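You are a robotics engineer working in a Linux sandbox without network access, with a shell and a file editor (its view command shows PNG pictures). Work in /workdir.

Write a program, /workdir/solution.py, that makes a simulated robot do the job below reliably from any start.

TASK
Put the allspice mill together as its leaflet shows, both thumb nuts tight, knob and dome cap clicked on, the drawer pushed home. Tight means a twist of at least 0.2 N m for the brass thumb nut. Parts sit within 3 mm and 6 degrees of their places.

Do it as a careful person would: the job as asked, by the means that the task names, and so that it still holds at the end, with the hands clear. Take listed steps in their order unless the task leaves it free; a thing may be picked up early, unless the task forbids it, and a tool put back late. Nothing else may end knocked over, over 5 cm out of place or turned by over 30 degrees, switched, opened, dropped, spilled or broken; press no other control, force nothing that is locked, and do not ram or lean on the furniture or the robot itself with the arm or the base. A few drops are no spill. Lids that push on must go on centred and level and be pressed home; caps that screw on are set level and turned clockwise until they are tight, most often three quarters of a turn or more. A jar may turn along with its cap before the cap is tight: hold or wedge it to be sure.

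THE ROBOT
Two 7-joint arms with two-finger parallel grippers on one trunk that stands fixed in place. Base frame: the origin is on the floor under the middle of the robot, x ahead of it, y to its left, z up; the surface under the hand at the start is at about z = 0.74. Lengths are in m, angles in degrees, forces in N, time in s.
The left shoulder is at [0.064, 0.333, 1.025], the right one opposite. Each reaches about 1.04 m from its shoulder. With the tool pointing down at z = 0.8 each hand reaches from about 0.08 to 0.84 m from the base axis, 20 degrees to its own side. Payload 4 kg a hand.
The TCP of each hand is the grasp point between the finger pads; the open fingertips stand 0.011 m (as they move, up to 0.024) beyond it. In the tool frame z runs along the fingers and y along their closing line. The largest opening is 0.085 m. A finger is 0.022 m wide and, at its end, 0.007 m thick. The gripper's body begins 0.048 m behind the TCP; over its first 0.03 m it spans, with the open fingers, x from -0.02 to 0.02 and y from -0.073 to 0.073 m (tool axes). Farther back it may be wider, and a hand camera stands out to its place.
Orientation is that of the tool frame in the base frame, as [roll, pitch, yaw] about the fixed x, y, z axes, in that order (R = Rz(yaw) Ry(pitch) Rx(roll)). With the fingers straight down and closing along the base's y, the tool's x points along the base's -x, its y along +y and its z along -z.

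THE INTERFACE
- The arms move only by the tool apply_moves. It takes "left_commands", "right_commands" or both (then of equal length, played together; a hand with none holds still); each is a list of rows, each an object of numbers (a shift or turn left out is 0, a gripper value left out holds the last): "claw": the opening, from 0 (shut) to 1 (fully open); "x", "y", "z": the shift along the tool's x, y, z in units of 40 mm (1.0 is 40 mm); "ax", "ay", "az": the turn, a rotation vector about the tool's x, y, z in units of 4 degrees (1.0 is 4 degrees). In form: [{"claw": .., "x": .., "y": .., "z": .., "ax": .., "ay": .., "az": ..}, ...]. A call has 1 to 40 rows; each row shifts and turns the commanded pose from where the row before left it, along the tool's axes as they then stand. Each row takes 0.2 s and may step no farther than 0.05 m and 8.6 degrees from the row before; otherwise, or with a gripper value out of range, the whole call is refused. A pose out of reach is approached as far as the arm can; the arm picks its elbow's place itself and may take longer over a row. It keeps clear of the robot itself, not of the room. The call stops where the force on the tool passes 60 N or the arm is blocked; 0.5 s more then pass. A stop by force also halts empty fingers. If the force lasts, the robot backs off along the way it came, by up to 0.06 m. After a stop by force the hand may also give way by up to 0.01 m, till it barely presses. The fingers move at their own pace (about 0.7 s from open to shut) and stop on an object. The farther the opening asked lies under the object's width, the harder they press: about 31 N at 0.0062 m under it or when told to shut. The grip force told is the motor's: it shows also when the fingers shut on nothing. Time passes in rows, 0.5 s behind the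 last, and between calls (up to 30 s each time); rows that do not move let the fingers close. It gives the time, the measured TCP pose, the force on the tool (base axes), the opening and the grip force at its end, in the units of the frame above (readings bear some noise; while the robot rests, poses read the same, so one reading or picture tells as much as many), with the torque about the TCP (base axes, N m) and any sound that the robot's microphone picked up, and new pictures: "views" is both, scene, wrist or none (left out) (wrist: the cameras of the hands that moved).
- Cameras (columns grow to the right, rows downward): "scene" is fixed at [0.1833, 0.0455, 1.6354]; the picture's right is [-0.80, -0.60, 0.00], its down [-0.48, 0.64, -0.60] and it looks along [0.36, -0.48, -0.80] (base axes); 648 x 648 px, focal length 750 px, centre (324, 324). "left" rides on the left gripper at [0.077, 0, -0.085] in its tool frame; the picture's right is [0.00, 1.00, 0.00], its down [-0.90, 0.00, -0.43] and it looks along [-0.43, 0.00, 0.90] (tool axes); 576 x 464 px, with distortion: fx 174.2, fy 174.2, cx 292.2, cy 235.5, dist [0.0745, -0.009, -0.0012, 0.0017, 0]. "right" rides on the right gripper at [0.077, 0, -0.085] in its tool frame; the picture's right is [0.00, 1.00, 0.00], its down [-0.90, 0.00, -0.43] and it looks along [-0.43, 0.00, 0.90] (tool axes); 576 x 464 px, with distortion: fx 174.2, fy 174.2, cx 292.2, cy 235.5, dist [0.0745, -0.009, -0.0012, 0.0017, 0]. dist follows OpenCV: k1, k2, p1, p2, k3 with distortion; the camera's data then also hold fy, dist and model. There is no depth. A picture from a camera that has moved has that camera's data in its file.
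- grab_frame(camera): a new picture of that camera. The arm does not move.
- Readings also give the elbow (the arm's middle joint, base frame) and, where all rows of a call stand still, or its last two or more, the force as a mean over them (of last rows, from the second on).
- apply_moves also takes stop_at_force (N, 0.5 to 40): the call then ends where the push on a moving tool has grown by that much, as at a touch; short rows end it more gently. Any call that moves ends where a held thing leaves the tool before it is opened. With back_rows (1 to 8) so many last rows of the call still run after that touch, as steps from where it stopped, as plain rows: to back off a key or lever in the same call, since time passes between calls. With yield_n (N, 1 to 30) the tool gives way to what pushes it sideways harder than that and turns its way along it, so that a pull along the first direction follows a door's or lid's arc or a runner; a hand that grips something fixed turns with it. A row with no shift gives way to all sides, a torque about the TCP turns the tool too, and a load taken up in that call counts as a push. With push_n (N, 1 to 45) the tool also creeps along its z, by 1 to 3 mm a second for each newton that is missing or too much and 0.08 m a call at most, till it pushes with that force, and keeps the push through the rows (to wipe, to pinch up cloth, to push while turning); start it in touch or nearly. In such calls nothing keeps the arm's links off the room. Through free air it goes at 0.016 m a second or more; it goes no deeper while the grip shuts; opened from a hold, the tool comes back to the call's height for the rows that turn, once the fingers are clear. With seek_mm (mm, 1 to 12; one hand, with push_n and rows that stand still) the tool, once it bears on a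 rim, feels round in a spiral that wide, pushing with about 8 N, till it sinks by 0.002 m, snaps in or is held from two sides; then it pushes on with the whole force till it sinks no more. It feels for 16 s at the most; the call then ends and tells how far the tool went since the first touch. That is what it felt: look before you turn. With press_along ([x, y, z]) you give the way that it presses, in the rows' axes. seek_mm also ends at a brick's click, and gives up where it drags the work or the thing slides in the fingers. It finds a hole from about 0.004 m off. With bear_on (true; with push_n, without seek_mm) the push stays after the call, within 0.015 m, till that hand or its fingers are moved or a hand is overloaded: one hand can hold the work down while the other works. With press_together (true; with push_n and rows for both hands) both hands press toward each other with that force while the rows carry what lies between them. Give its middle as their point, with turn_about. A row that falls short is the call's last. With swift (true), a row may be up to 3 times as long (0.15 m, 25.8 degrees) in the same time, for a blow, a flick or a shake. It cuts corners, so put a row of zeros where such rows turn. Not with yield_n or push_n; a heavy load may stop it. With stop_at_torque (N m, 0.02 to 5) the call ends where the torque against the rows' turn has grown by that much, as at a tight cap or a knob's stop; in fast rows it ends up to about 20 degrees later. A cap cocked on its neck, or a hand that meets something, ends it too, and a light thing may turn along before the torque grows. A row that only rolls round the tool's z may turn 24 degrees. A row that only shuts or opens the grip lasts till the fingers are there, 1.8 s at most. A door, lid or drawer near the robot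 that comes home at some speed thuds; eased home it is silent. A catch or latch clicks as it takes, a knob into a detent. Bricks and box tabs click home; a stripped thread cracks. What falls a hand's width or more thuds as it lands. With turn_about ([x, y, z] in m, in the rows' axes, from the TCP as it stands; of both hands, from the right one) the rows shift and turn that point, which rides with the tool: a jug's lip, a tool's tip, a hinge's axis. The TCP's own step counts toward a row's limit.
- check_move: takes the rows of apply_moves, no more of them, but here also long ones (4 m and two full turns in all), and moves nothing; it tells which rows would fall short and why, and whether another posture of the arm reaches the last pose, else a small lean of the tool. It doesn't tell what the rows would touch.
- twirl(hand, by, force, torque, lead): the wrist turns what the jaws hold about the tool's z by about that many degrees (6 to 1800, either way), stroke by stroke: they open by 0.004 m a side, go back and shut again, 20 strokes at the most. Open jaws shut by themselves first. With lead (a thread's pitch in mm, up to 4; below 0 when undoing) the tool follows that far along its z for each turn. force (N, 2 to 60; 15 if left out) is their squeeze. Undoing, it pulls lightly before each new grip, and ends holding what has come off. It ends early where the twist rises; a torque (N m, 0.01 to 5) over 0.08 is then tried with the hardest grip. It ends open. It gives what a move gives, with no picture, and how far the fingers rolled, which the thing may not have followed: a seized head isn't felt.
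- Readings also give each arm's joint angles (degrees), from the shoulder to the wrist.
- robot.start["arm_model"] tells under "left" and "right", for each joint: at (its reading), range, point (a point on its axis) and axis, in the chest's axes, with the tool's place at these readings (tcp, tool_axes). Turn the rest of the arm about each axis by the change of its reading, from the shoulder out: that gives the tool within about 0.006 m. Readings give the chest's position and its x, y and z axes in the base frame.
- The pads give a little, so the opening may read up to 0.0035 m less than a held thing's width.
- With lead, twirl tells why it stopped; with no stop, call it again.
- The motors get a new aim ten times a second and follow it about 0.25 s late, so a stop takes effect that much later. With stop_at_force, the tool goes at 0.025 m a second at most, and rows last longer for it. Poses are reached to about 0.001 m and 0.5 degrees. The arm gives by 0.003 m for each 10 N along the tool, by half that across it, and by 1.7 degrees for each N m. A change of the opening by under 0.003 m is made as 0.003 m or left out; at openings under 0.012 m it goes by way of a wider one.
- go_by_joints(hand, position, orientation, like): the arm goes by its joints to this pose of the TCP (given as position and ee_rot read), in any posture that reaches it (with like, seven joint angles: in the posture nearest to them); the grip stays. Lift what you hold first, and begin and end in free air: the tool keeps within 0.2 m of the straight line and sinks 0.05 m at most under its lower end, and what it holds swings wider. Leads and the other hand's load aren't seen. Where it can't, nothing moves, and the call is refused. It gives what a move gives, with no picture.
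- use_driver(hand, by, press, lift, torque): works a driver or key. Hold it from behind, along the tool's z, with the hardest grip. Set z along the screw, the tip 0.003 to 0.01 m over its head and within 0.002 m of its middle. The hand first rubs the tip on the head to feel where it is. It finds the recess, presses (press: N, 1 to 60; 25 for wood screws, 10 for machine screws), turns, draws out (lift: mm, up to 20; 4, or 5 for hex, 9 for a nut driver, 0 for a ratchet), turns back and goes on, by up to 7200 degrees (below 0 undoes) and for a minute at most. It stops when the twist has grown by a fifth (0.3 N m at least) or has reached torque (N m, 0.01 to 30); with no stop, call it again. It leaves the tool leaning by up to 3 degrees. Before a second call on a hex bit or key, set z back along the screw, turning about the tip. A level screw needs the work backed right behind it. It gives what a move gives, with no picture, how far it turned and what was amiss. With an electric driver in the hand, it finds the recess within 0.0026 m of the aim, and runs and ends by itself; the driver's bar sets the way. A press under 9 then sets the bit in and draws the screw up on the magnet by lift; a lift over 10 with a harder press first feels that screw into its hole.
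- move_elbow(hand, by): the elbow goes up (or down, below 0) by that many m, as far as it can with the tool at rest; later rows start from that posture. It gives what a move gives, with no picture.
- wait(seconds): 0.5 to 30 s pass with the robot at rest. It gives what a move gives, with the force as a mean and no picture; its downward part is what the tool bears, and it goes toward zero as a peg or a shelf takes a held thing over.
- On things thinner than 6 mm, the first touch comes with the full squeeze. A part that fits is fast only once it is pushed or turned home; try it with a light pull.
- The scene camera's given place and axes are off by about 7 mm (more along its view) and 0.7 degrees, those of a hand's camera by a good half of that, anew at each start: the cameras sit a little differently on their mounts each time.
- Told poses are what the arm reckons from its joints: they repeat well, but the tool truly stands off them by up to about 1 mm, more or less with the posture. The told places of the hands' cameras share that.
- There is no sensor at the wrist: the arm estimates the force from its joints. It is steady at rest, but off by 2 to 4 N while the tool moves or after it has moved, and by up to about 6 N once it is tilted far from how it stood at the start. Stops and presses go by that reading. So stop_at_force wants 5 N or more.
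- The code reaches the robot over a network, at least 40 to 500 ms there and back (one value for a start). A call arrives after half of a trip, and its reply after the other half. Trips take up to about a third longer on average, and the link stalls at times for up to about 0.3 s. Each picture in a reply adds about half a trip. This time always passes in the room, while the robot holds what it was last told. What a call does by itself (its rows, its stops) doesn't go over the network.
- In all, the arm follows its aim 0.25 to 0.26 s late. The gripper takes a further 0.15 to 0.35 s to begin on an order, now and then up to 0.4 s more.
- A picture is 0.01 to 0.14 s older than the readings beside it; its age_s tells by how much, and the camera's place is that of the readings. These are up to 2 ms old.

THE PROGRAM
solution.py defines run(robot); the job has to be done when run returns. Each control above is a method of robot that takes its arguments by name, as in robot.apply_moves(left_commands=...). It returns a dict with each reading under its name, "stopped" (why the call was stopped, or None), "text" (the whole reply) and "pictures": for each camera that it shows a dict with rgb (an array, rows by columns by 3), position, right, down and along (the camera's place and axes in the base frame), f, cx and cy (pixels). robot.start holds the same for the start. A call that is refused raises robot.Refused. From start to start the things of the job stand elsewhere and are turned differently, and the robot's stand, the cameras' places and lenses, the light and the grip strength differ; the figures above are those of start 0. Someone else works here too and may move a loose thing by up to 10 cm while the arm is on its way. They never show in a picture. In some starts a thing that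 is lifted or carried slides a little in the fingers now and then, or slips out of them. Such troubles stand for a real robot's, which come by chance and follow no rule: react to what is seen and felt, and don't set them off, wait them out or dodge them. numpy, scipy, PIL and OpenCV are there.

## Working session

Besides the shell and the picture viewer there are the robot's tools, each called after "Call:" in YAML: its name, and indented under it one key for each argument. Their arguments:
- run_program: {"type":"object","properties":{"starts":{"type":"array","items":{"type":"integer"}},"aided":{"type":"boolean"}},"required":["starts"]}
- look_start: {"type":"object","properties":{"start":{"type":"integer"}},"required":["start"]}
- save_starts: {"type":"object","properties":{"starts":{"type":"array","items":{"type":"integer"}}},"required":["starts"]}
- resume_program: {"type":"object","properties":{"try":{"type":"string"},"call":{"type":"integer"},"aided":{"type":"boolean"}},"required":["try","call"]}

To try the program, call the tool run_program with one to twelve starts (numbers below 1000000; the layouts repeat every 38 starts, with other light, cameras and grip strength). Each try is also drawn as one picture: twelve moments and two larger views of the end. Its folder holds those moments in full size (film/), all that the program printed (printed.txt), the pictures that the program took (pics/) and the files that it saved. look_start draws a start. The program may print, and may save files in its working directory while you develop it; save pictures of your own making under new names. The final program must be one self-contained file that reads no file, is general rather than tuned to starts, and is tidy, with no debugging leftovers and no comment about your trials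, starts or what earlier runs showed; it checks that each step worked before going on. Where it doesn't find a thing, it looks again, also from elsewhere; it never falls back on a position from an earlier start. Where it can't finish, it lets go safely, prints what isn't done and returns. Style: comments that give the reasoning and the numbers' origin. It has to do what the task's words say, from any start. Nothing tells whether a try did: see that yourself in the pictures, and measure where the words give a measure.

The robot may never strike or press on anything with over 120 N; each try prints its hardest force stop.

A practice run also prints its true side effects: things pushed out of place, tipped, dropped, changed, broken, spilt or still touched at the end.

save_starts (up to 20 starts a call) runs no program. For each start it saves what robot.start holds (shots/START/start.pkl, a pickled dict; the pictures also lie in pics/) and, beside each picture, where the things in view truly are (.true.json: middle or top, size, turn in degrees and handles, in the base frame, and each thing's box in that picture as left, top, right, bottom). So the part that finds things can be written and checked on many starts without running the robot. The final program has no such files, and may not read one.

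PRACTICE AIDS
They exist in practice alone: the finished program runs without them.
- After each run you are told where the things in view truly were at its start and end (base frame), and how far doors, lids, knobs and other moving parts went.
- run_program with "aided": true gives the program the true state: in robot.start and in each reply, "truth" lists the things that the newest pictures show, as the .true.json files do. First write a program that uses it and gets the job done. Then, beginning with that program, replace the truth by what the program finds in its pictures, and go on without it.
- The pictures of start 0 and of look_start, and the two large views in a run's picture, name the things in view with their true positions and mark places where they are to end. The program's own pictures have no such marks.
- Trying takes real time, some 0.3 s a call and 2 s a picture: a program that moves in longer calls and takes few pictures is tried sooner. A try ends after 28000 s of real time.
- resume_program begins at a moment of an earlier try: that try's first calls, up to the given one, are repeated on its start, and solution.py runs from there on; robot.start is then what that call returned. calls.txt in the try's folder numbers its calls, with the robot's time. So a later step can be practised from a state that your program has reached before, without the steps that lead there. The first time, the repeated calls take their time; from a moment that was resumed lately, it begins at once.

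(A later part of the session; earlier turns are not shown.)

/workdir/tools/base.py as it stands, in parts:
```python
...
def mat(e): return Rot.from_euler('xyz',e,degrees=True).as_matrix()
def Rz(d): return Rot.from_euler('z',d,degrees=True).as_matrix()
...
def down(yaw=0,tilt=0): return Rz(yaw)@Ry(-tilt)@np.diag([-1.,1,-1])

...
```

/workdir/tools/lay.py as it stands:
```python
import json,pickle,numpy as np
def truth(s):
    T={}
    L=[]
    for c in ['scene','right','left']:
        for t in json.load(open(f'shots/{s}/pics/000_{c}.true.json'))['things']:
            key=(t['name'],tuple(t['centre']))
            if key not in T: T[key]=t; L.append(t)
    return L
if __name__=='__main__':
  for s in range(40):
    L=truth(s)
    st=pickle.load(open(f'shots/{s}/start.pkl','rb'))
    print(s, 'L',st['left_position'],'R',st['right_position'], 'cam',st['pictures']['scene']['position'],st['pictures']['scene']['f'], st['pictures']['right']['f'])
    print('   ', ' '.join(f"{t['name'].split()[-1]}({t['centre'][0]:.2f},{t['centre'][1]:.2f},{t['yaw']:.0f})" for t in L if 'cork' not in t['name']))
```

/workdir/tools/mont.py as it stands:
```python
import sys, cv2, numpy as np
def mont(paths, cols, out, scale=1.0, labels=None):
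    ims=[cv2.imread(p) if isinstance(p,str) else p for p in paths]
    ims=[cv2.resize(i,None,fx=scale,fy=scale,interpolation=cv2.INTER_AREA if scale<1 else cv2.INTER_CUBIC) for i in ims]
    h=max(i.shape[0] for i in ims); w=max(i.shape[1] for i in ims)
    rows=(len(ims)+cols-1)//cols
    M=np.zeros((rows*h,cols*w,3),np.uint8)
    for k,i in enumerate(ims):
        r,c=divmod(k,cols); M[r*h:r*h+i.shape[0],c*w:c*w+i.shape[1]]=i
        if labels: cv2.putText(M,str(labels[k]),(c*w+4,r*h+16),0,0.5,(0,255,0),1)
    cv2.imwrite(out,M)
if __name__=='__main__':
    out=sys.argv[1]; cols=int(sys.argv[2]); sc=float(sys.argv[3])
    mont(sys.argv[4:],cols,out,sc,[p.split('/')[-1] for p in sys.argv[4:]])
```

View /workdir/tmp/a.png

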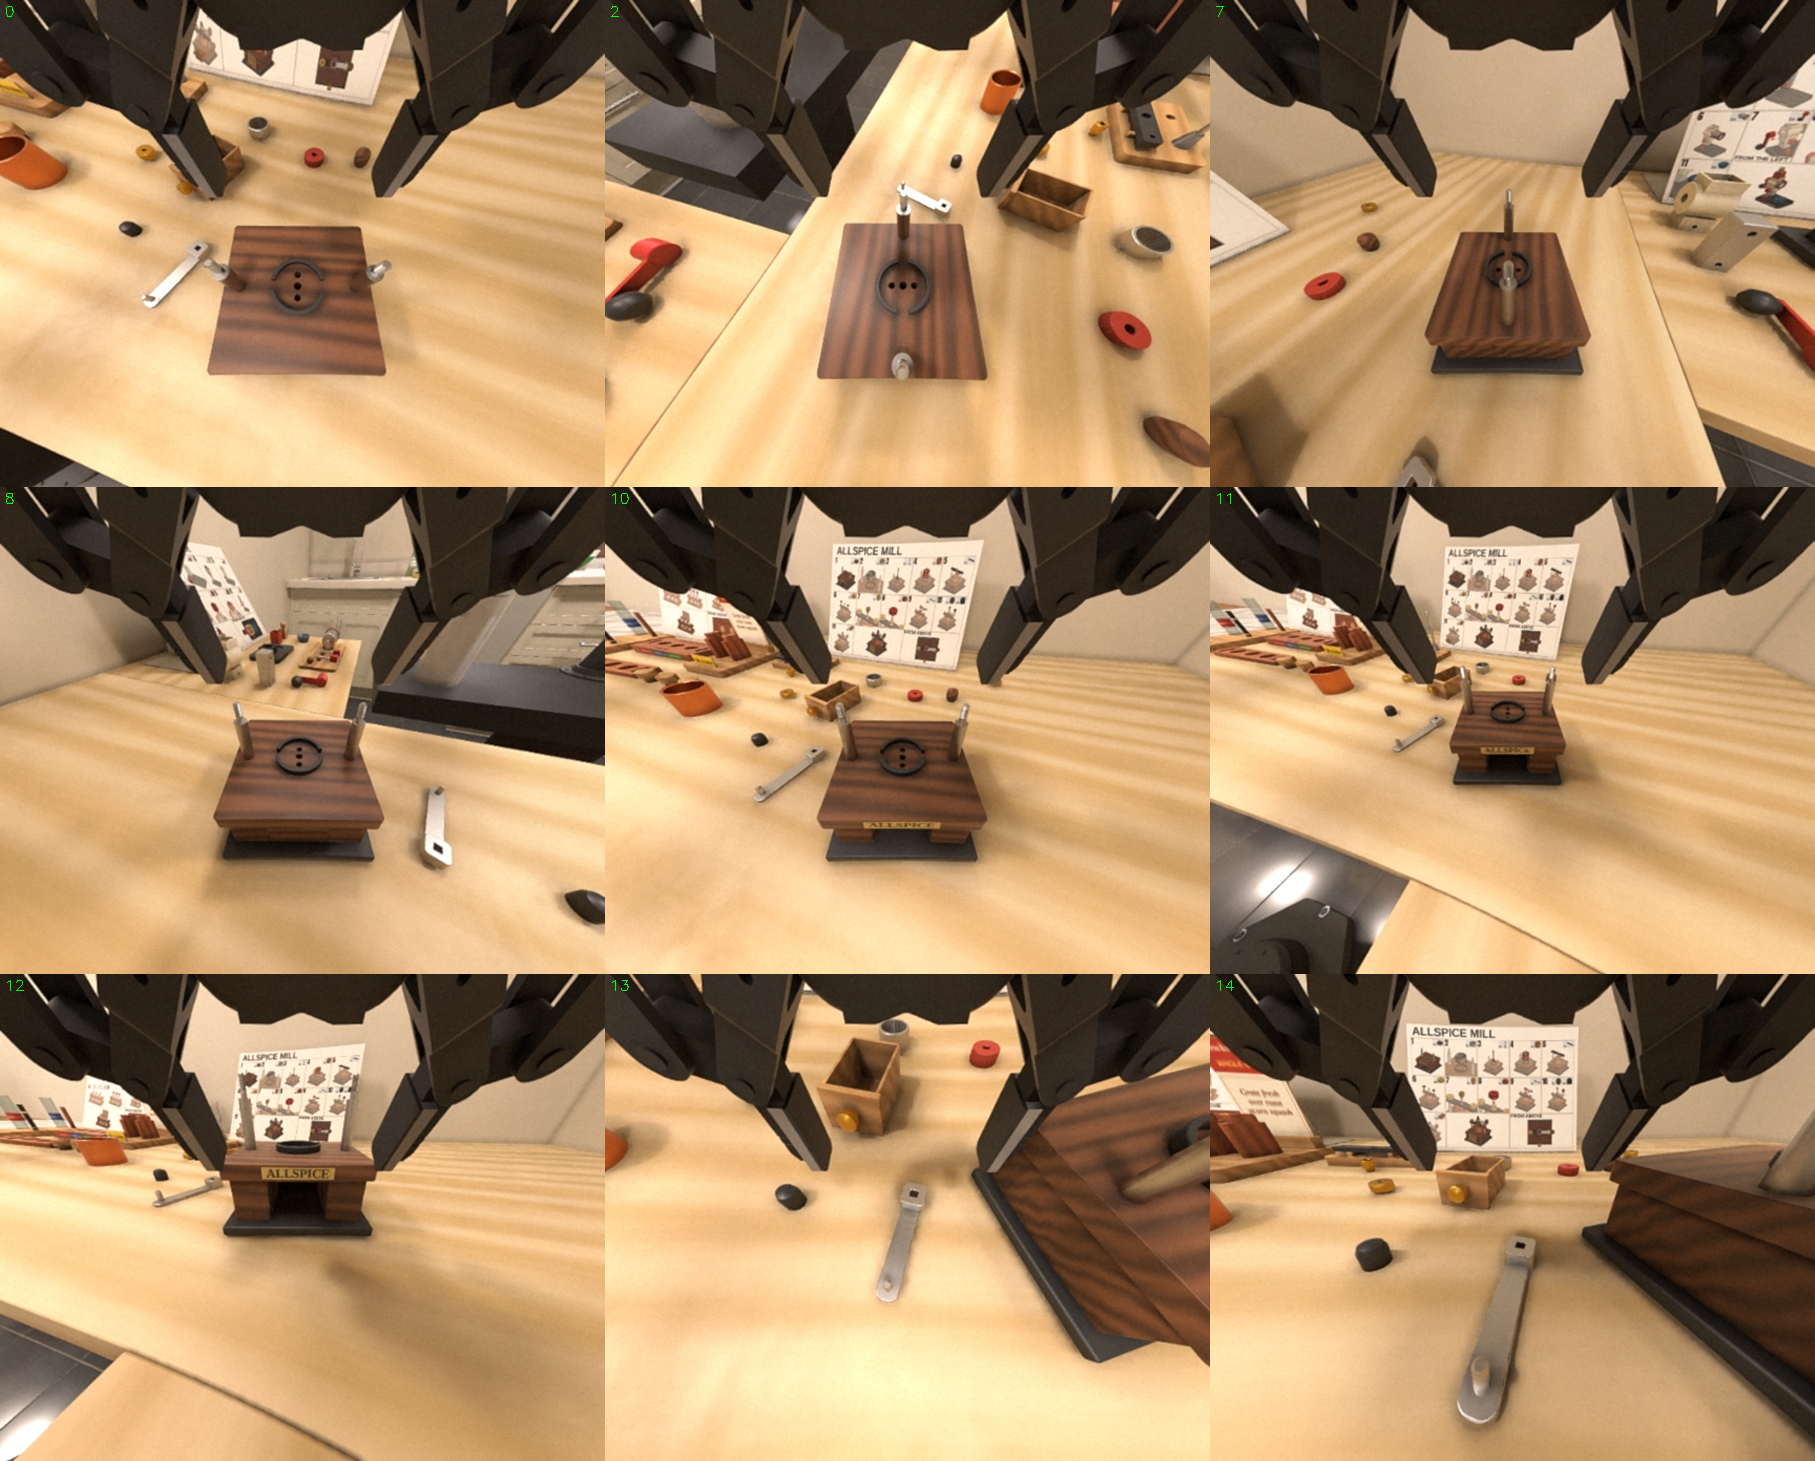

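View /workdir/tmp/b.png

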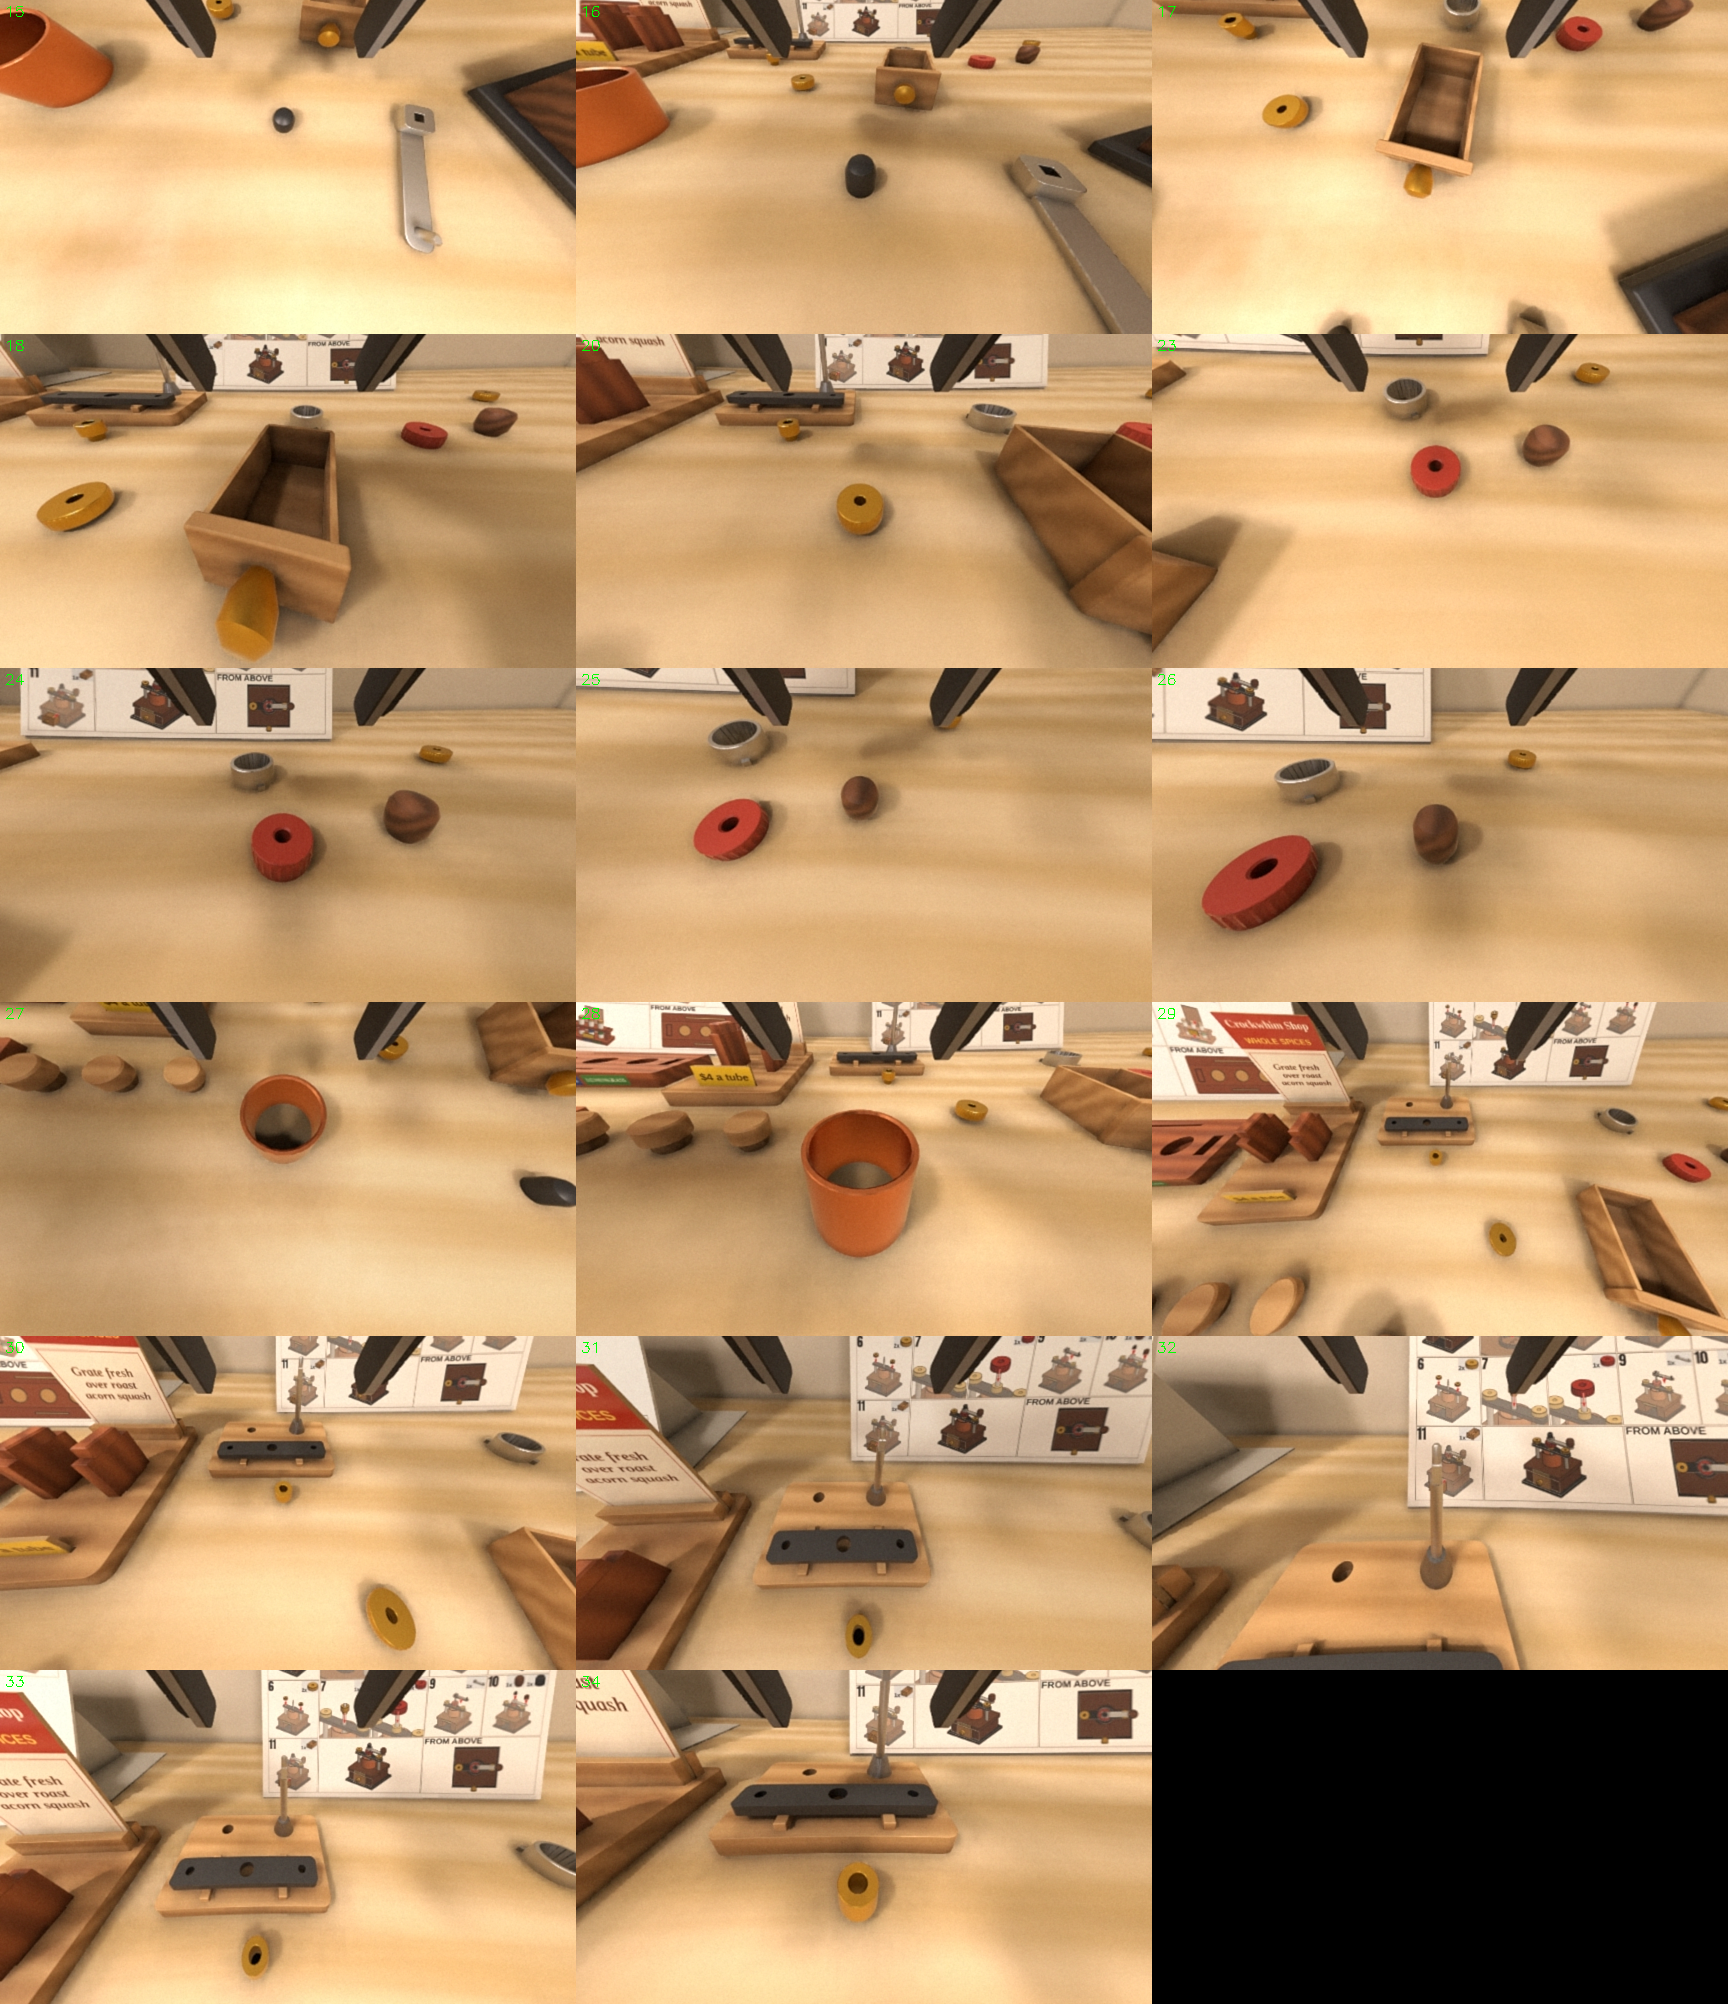

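```bash
cd /workdir
cat > tools/cam.py <<'E'
import numpy as np, cv2
from scipy.spatial.transform import Rotation as Rot
class Cam:
    def __init__(s,pic,cal=np.zeros(6)):
        R=np.array([pic['right'],pic['down'],pic['along']],float).T
        u,_,vt=np.linalg.svd(R); R=u@vt
        s.p=np.array(pic['position'])+R@cal[:3]; s.R=R@Rot.from_rotvec(cal[3:6]).as_matrix()
        s.f=pic['f']; s.c=np.array([pic['cx'],pic['cy']]); s.d=np.array(pic.get('dist',np.zeros(5)),float); s.rgb=pic['rgb']
        if len(cal)>6: s.f=s.f*(1+cal[6]); s.c=s.c+cal[7:9]
    def proj(s,P):
        q=(np.asarray(P)-s.p)@s.R; z=np.maximum(q[...,2],1e-4); x=q[...,0]/z; y=q[...,1]/z
        k1,k2,p1,p2,_=s.d; r2=np.minimum(x*x+y*y,7); g=1+k1*r2+k2*r2*r2
        return np.stack([x*g+2*p1*x*y+p2*(r2+2*x*x),y*g+p1*(r2+2*y*y)+2*p2*x*y],-1)*s.f+s.c
    def ray(s,uv):
        t=(np.asarray(uv,float)-s.c)/s.f; x,y=t[...,0],t[...,1]; k1,k2,p1,p2,_=s.d
        for _ in range(15):
            r2=x*x+y*y; g=1+k1*r2+k2*r2*r2
            x,y=(t[...,0]-2*p1*x*y-p2*(r2+2*x*x))/g,(t[...,1]-p1*(r2+2*y*y)-2*p2*x*y)/g
        return np.stack([x,y,np.ones_like(x)],-1)@s.R.T
    def hit(s,uv,z):
        d=s.ray(uv); return s.p+d*((z-s.p[2])/d[...,2])[...,None]
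    def plane(s,o,ex,ey,n,m):
        u,v=np.meshgrid(np.arange(n)-(n-1)/2,np.arange(m)-(m-1)/2)
        uv=s.proj(np.asarray(o)+u[...,None]*np.asarray(ex)+v[...,None]*np.asarray(ey)).astype(np.float32)
        return cv2.remap(s.rgb,uv[...,0],uv[...,1],cv2.INTER_CUBIC)
E
cat > tools/ba0.py <<'E'
import sys; sys.path.insert(0,'/workdir/tools')
from cam import *
import pickle
from scipy.optimize import least_squares
log=pickle.load(open(sys.argv[1],'rb'))
pics=[r['pictures']['right'] for t,r in log]
sift=cv2.SIFT_create(contrastThreshold=0.02,enable_precise_upscale=True)
g=np.array([p['rgb'].max(2) for p in pics]); mask=cv2.erode((np.percentile(g,80,axis=0)>90).astype(np.uint8),np.ones((13,13),np.uint8))
K=[]
for p in pics:
    k,d=sift.detectAndCompute(cv2.cvtColor(p['rgb'],cv2.COLOR_RGB2GRAY),mask)
    ok=[i for i,a in enumerate(k) if a.size<8]
    K.append((np.array([k[i].pt for i in ok]),d[ok]))
bf=cv2.BFMatcher(); pairs=[]
def res(ca,cb,a,b):
    ra=ca.ray(a); rb=cb.ray(b); ra/=np.linalg.norm(ra,axis=1)[:,None]; rb/=np.linalg.norm(rb,axis=1)[:,None]
    t=cb.p-ca.p; t/=np.linalg.norm(t)
    na=np.cross(t,ra); nb=np.cross(t,rb)
    return (na*rb).sum(1)/np.sqrt((na**2).sum(1)+(nb**2).sum(1))*174
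for i in range(len(pics)):
    for j in range(i):
        m=[a for a,b in bf.knnMatch(K[i][1],K[j][1],k=2) if a.distance<0.7*b.distance]
        if len(m)<8: continue
        a=K[i][0][[x.queryIdx for x in m]]; b=K[j][0][[x.trainIdx for x in m]]
        e=res(Cam(pics[i]),Cam(pics[j]),a,b); ok=abs(e)<5
        if ok.sum()>6: pairs.append((i,j,a[ok],b[ok]))
print(len(pairs),sum(len(p[2]) for p in pairs))
def f(c):
    C=[Cam(p,c) for p in pics]
    return np.concatenate([res(C[i],C[j],a,b) for i,j,a,b in pairs])
for n in (6,9):
    o=least_squares(f,np.zeros(n),loss='cauchy',f_scale=0.3,x_scale=[.001]*7+[1,1] if n==9 else .001)
    print(np.round(o.x[:3]*1000,2),np.round(np.degrees(o.x[3:6]),3),o.x[6:],np.median(abs(f(np.zeros(6)))),np.median(abs(o.fun)))
    if n==6: print(repr(o.x))
E
python3 tools/ba0.py runs/005_start17/log.pkl; python3 -c "
import sys; sys.path.insert(0,'tools')
import json,numpy as np,pickle
from base import *
for s in range(0,40,5):
    st=pickle.load(open(f'shots/{s}/start.pkl','rb')); p=st['pictures']['right']; R=mat(st['right_ee_rot'])
    print(s,R.T@(p['position']-st['right_position']),R.T@p['along'],p['cx'],p['cy'],p['dist'])
from lay import truth
print({t['foot_top_z'][0] for s in range(40) for t in truth(s) if 'box' in t['name']}, {(t['name'],tuple(t['size']),t['tilt']) for s in range(40) for t in truth(s)})
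"
```

```text
213 10068
[ 1.05 -3.04 12.59] [-0.38   0.024 -0.097] [] 0.28878118759939964 0.10766267883533757
array([ 0.00104796, -0.00303945,  0.01258722, -0.00663479,  0.00041489,
       -0.00168511])
[ 0.78 -3.26 12.62] [-0.227 -0.027 -0.053] [-0.00114728 -0.39273613 -0.62699823] 0.28878118759939964 0.10295866568790071
0 [ 0.07745293  0.0003     -0.08433531] [-0.42952453 -0.0013      0.90305104] 292.2 235.5 [ 0.0745 -0.009  -0.0012  0.0017  0.    ]
5 [ 0.0764 -0.0006 -0.084 ] [-0.4309  0.001   0.9024] 292.2 235.5 [ 0.0745 -0.009  -0.0012  0.0017  0.    ]
10 [ 0.077  -0.0006 -0.0829] [-0.4309 -0.0011  0.9025] 292.2 235.5 [ 0.0745 -0.009  -0.0012  0.0017  0.    ]
15 [ 0.07710145 -0.00076543 -0.0841    ] [-4.28801790e-01  6.51601064e-04  9.03400000e-01] 292.2 235.5 [ 0.0745 -0.009  -0.0012  0.0017  0.    ]
20 [ 7.62531015e-02  5.29850759e-05 -8.42334358e-02] [-4.30425230e-01  7.54274862e-05  9.02653851e-01] 292.2 235.5 [ 0.0745 -0.009  -0.0012  0.0017  0.    ]
25 [ 0.07689901 -0.00063421 -0.0842    ] [-4.30301264e-01 -3.48983529e-04  9.02700000e-01] 292.2 235.5 [ 0.0745 -0.009  -0.0012  0.0017  0.    ]
30 [ 7.63e-02 -1.00e-04 -8.40e-02] [-4.307e-01 -4.000e-04  9.025e-01] 292.2 235.5 [ 0.0745 -0.009  -0.0012  0.0017  0.    ]
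35 [ 7.75531557e-02 -6.43876814e-05 -8.43354842e-02] [-0.42942143 -0.00205223  0.90315086] 292.2 235.5 [ 0.0745 -0.009  -0.0012  0.0017  0.    ]
{0.74} {('steel crank', (0.091, 0.02, 0.019), 0), ('ring burr', (0.048, 0.04, 0.02), 0), ('iron bridge', (0.132, 0.024, 0.008), 0), ('copper hopper', (0.057, 0.057, 0.046), 0), ('cork stopper', (0.03, 0.03, 0.025), 0), ('burr spindle', (0.025, 0.025, 0.118), 0), ('black dome cap', (0.018, 0.018, 0.018), 0), ('price sign', (0.06, 0.003, 0.036), 0), ('red grinder crank', (0.084, 0.028, 0.048), 90), ('square column', (0.03, 0.03, 0.08), 0), ('brass thumb nut', (0.026, 0.026, 0.014), 0), ('red grind ring', (0.034, 0.034, 0.014), 0), ('brass bush', (0.019, 0.019, 0.02), 0), ('header sign', (0.1, 0.003, 0.17), 1), ('walnut mill box', (0.14, 0.14, 0.133), 0), ('catch drawer', (0.058, 0.106, 0.04), 0), ('walnut crank knob', (0.025, 0.025, 0.028), 0), ('rack upright', (0.012, 0.046, 0.071), 0)}
```

```bash
cd /workdir; python3 - <<'E'
import sys; sys.path.insert(0,'tools')
from base import *
from cam import *
np.set_printoptions(precision=2,suppress=True,linewidth=150)
log=pickle.load(open('runs/005_start17/log.pkl','rb'))
A=[]
for t,r in log:
    p=r['pictures']['right']; R=mat(r['right_ee_rot']); c=Cam(p)
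    A.append(np.r_[R.T@(p['position']-r['right_position'])*1000, np.degrees(Rot.from_matrix(R.T@c.R).as_euler('xyz'))])
A=np.array(A); print(A[:12]); print(A.mean(0),A.std(0))
print(log[0][1].keys())
cal=np.array([ 0.00104796, -0.00303945,  0.01258722, -0.00663479,  0.00041489,-0.00168511])
from mont import mont
b=np.array([0.475,-0.56,0]); R=Rz(-72)
ims=[]
for i in (0,2,4,6):
    c=Cam(log[i][1]['pictures']['right'],cal)
    im=c.plane(b+[0,0,0.81],R[:,0]*0.00025,-R[:,1]*0.00025,601,601)[...,::-1].copy()
    im=np.clip((im/255.)**0.7*255,0,255).astype(np.uint8)
    im[::40,:]=im[::40,:]//2; im[:,::40]=im[:,::40]//2
    ims.append(im)
mont(ims,2,'tmp/a.png')
E
```

```text
[[ 76.91   0.86 -83.97 -25.45  -0.02  89.99]
 [ 76.6    0.93 -83.73 -25.49  -0.05  90.02]
 [ 75.93   0.03 -84.   -25.44  -0.03  90.01]
 [ 75.89  -0.63 -84.   -25.48   0.08  90.01]
 [ 76.58  -0.69 -83.77 -25.48  -0.03  90.02]
 [ 77.24  -0.55 -84.01 -25.45  -0.03  89.96]
 [ 77.74  -0.1  -83.94 -25.49   0.    89.97]
 [ 77.75  -0.12 -84.49 -25.55   0.    89.99]
 [ 77.24  -0.59 -84.27 -25.48   0.03  90.02]
 [ 76.48   0.09 -83.81 -25.48   0.05  89.98]
 [ 77.41   0.71 -84.24 -25.5    0.01  89.94]
 [ 76.96   1.09 -84.13 -25.45  -0.01  89.98]]
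[ 77.17   0.54 -84.14 -25.48  -0.01  89.98] [0.43 0.53 0.2  0.03 0.03 0.03]
dict_keys(['stopped', 'clock', 'left_position', 'left_ee_rot', 'left_ft_force', 'left_wrist_torque', 'left_width', 'left_grasp_force', 'left_joint angles', 'left_elbow', 'right_position', 'right_ee_rot', 'right_ft_force', 'right_wrist_torque', 'right_width', 'right_grasp_force', 'right_joint angles', 'right_elbow', "right joints allow a turn about the tool's z of", 'chest position', 'chest axes', 'truth', 'pictures'])
```

View /workdir/tmp/a.png

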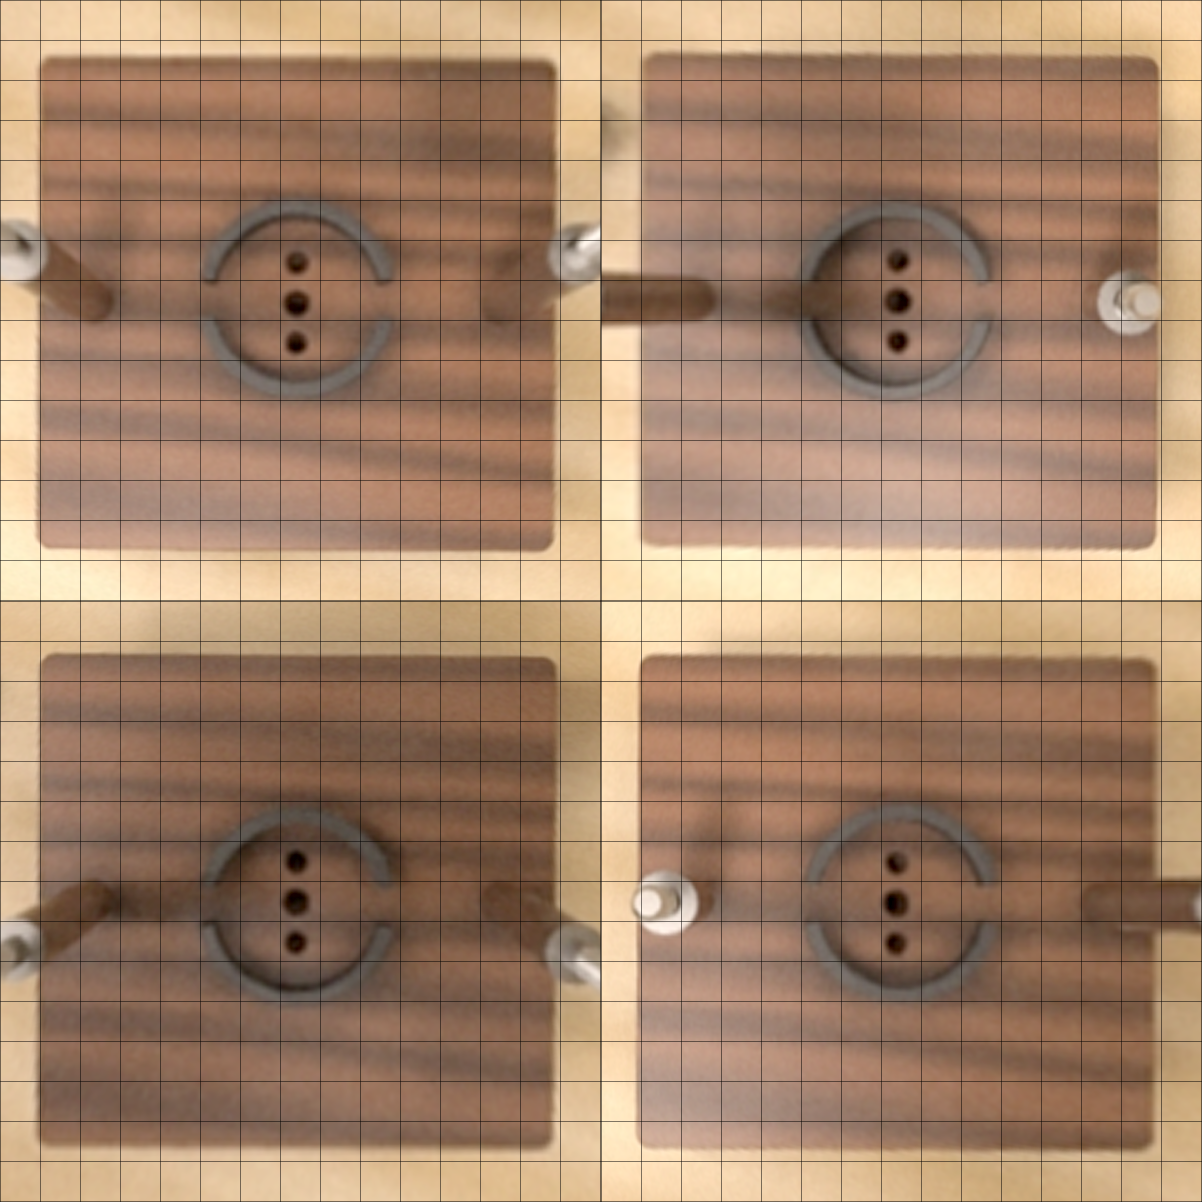

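```bash
cd /workdir; python3 - <<'E'
import sys; sys.path.insert(0,'tools')
from base import *
from cam import *
np.set_printoptions(precision=2,suppress=True,linewidth=150)
log=pickle.load(open('runs/005_start17/log.pkl','rb'))
b=np.array([0.475,-0.56])
cmd=[np.r_[b+0.04*(Rz(y)@[1,0,0])[:2],0.905] for y in (18,63,108,153,198,243,288)]+[np.r_[b-0.03*(Rz(y)@[1,0,0])[:2],0.92] for y in (288,198,108,18)]
Rc=[down(y) for y in (18,63,108,153,198,243,288)]+[down(y,25) for y in (288,198,108,18)]
for i,(t,r) in enumerate(log):
    p=r['pictures']['right']; R=mat(r['right_ee_rot']); c=Cam(p)
    Rt=c.R@Rot.from_euler('xyz',[-25.48,0,90],degrees=True).as_matrix().T
    tcp=c.p-Rt@[0.077,0,-0.0841]
    print(i,(tcp-r['right_position'])*1000, *([(tcp-cmd[i])*1000,(r['right_position']-cmd[i])*1000,np.degrees(Rot.from_matrix(Rt@Rc[i].T).as_rotvec()), r['right_ft_force']] if i<11 else []))
E
```

```text
0 [-0.22  0.82 -0.18] [-0.36  0.26 -0.68] [-0.14 -0.56 -0.5 ] [-0.25  0.06 -0.09] [1.0, 0.6, -1.3]
1 [-0.55  0.75 -0.35] [-0.71  0.61  0.05] [-0.16 -0.14  0.4 ] [-0.24 -0.05 -0.02] [1.3, -0.3, -0.6]
2 [-0.3   0.97 -0.16] [-0.03  1.13  0.14] [0.26 0.16 0.3 ] [-0.32 -0.13 -0.01] [0.1, 0.7, -0.7]
3 [-0.75  0.98 -0.1 ] [-0.71  0.92 -0.1 ] [ 0.04 -0.06  0.  ] [ 0.02 -0.01  0.09] [1.7, -0.3, 0.5]
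4 [-0.63  0.57 -0.34] [-1.09  0.43 -0.14] [-0.46 -0.14  0.2 ] [-0.13 -0.15  0.18] [0.6, 0.2, -1.7]
5 [-0.35  0.5  -0.14] [-0.39  0.64  0.16] [-0.04  0.14  0.3 ] [-0.23  0.15 -0.06] [-0.1, -0.8, -0.6]
6 [-0.27  0.67 -0.15] [-0.23  0.42  0.05] [ 0.04 -0.26  0.2 ] [-0.07 -0.13  0.03] [0.0, 1.0, -0.2]
7 [-0.34  0.72  0.17] [-0.67  0.99 -0.23] [-0.33  0.27 -0.4 ] [-0.03  0.18  0.03] [-0.4, 0.9, -1.2]
8 [0.09 0.64 0.06] [ 0.16  0.37 -0.34] [ 0.07 -0.27 -0.4 ] [ 0.03 -0.2   0.19] [1.0, 0.7, -1.2]
9 [-0.36  0.51 -0.04] [0.07 0.24 0.16] [ 0.43 -0.27  0.2 ] [-0.23  0.06 -0.02] [-0.5, -1.0, 0.6]
10 [-0.64  0.65 -0.01] [-0.81  0.22  0.29] [-0.17 -0.43  0.3 ] [-0.24  0.11 -0.12] [0.6, -1.0, 1.5]
11 [-0.33  1.05 -0.02]
12 [-0.27  0.72 -0.16]
13 [-0.57  0.68  0.14]
14 [-0.57  1.16 -0.43]
15 [-0.07  0.84 -0.05]
16 [-0.61  0.88 -0.09]
17 [-0.06  0.91  0.03]
18 [-0.63  0.65 -0.2 ]
19 [-0.27  0.3   0.03]
20 [-0.07  0.88 -0.12]
21 [-0.09  0.54  0.  ]
22 [-0.35  0.79 -0.14]
23 [-0.43  0.5  -0.07]
24 [-0.48  0.66 -0.16]
25 [-0.19  0.89  0.05]
26 [-0.29  0.79  0.03]
27 [-0.53  0.97 -0.22]
28 [-0.48  0.8   0.28]
29 [-0.21  1.03 -0.17]
30 [-0.3   0.7   0.01]
31 [-0.2   0.89  0.03]
32 [-0.29  0.91 -0.25]
33 [-0.53  1.09  0.18]
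34 [-0.31  0.67  0.09]
```

```bash
cd /workdir; cat > tools/meas.py <<'E'
import sys; sys.path.insert(0,'/workdir/tools')
from base import *
from cam import *
from mont import mont
np.set_printoptions(precision=2,suppress=True,linewidth=150)
def view(c,o,ex,ey,w,h,res=0.2,gamma=0.7,tick=5,lab=10):
    # o: picture middle (m), ex/ey unit axes, w,h in mm
    n=int(w/res)+1; m=int(h/res)+1
    im=c.plane(o,np.array(ex)*res/1000,-np.array(ey)*res/1000,n,m)[...,::-1].copy()
    im=np.clip((im/255.)**gamma*255,0,255).astype(np.uint8)
    for x in range(-int(w/2//tick)*tick,int(w/2)+1,tick):
        for y in range(-int(h/2//tick)*tick,int(h/2)+1,tick):
            u=int(round((n-1)/2+x/res)); v=int(round((m-1)/2-y/res))
            if 0<=u<n and 0<=v<m: im[max(v-1,0):v+1,max(u-1,0):u+1]=(255,255,0) if (x%lab==0 and y%lab==0) else (255,0,0)
            if y==-int(h/2//tick)*tick and x%lab==0: cv2.putText(im,str(x),(u-8,m-3),0,0.35,(255,0,0),1)
            if x==-int(w/2//tick)*tick and y%lab==0: cv2.putText(im,str(y),(1,v+3),0,0.35,(255,0,0),1)
    return im
E
python3 - <<'E'
import sys; sys.path.insert(0,'tools')
from meas import *
log=pickle.load(open('runs/005_start17/log.pkl','rb'))
cal=np.array([ 0.00104796, -0.00303945,  0.01258722, -0.00663479,  0.00041489,-0.00168511])
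C=[Cam(r['pictures']['right'],cal) for t,r in log]
b=np.array([0.4746,-0.5594,0]); R=Rz(-72.3); Z=np.array([0,0,1.])
# top height by photo-consistency
for z in np.arange(0.807,0.8125,0.0005):
    I=[cv2.GaussianBlur(C[i].plane(b+[0,0,z],R[:,0]*.0003,R[:,1]*.0003,51,101)[...,0].astype(float),(0,0),2) for i in (0,1,2,3,4,5,6,7,8,9,10)]
    I=np.array([(i-i.mean())/i.std() for i in I]); print(round(z,4),I.std(0).mean().round(3),end='; ')
ims=[view(C[12],b+0.79*Z-0.0615*R[:,1],R[:,0],Z,160,110,0.2),view(C[10],b+0.84*Z,R[:,0],Z,160,110,0.2),
view(C[11],b+0.79*Z-0.07*R[:,1],R[:,0],Z,160,110,0.2),view(C[12],b+0.84*Z,R[:,0],Z,160,110,0.2)]
mont(ims,2,'tmp/a.png')
E
```

```text
0.807 0.406; 0.8075 0.386; 0.808 0.387; 0.8085 0.409; 0.809 0.446; 0.8095 0.489; 0.81 0.533; 0.8105 0.575; 0.811 0.613; 0.8115 0.646; 0.812 0.675; 
```

View /workdir/tmp/a.png

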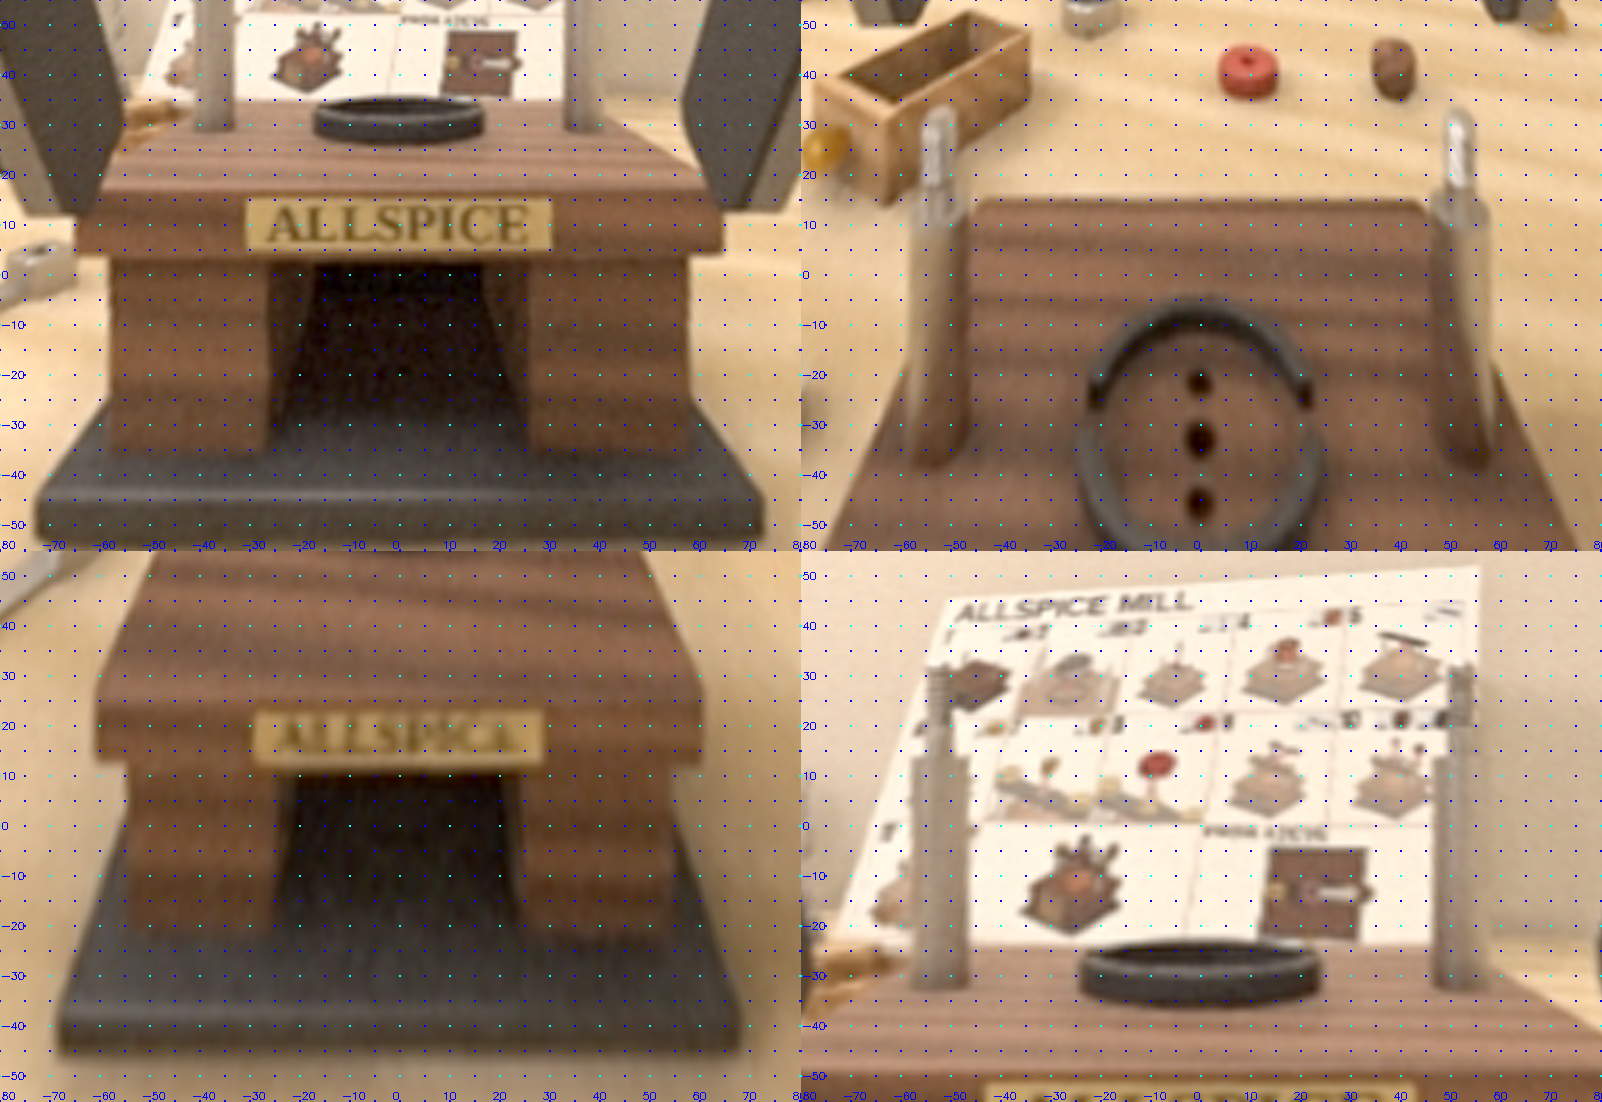

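```bash
cd /workdir; python3 - <<'E'
import sys; sys.path.insert(0,'tools')
from meas import *
log=pickle.load(open('runs/005_start17/log.pkl','rb'))
cal=np.array([ 0.00104796, -0.00303945,  0.01258722, -0.00663479,  0.00041489,-0.00168511])
C=[Cam(r['pictures']['right'],cal) for t,r in log]
Z=np.array([0,0,1.]); off=np.array([-0.00036,0.00077,0])
def side(i,xy,z,w=50,h=50,res=0.125):
    o=np.array([*xy,z])+off; d=o-C[i].p; d[2]=0; d/=np.linalg.norm(d)
    return view(C[i],o,np.cross(d,Z),Z,w,h,res)
def top(i,xy,z,yaw=-90,w=50,h=50,res=0.125):
    o=np.array([*xy,z])+off; R=Rz(yaw)
    return view(C[i],o,R[:,0],R[:,1],w,h,res)
ims=[side(20,(0.492,-0.318),0.75),side(18,(0.621,-0.25),0.75),side(34,(0.709,-0.179),0.75),side(28,(0.621,-0.25),0.75),
side(24,(0.722,-0.593),0.75),side(22,(0.706,-0.515),0.75),side(26,(0.784,-0.486),0.75),side(20,(0.709,-0.179),0.75),
top(20,(0.621,-0.25),0.754),top(24,(0.706,-0.515),0.754),top(31,(0.709,-0.179),0.76),top(32,(0.784,-0.486),0.76)]
ims[0]=side(14,(0.492,-0.318),0.75)
mont(ims,4,'tmp/a.png')
ims=[top(13,(0.458,-0.41),0.746,165,110,40,0.15),top(13,(0.458,-0.41),0.754,165,110,40,0.15),
view(C[8],np.array([0.458,-0.41,0.75])+off,Rz(165)[:,0],Z,110,40,0.15),view(C[16],np.array([0.458,-0.41,0.75])+off,Rz(165)[:,0],Z,110,40,0.15),
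top(17,(0.611,-0.37),0.776,-14,120,70,0.165),top(31,(0.76,-0.165),0.771,-90,150,60,0.2),
view(C[34],np.array([0.815,-0.2,0.80])+off,Z,np.array([0,1.,0]),140,40,0.19),view(C[32],np.array([0.815,-0.2,0.80])+off,Z,np.array([0,1.,0]),140,40,0.19)]
H=[max(ims[i].shape[0],ims[i+1].shape[0]) for i in range(0,8,2)]
M=np.zeros((sum(H),1520,3),np.uint8)
for k,im in enumerate(ims): y=sum(H[:k//2]); x=760*(k%2); M[y:y+im.shape[0],x:x+im.shape[1]]=im
cv2.imwrite('tmp/b.png',M)
E
```

```text
(no output)
```

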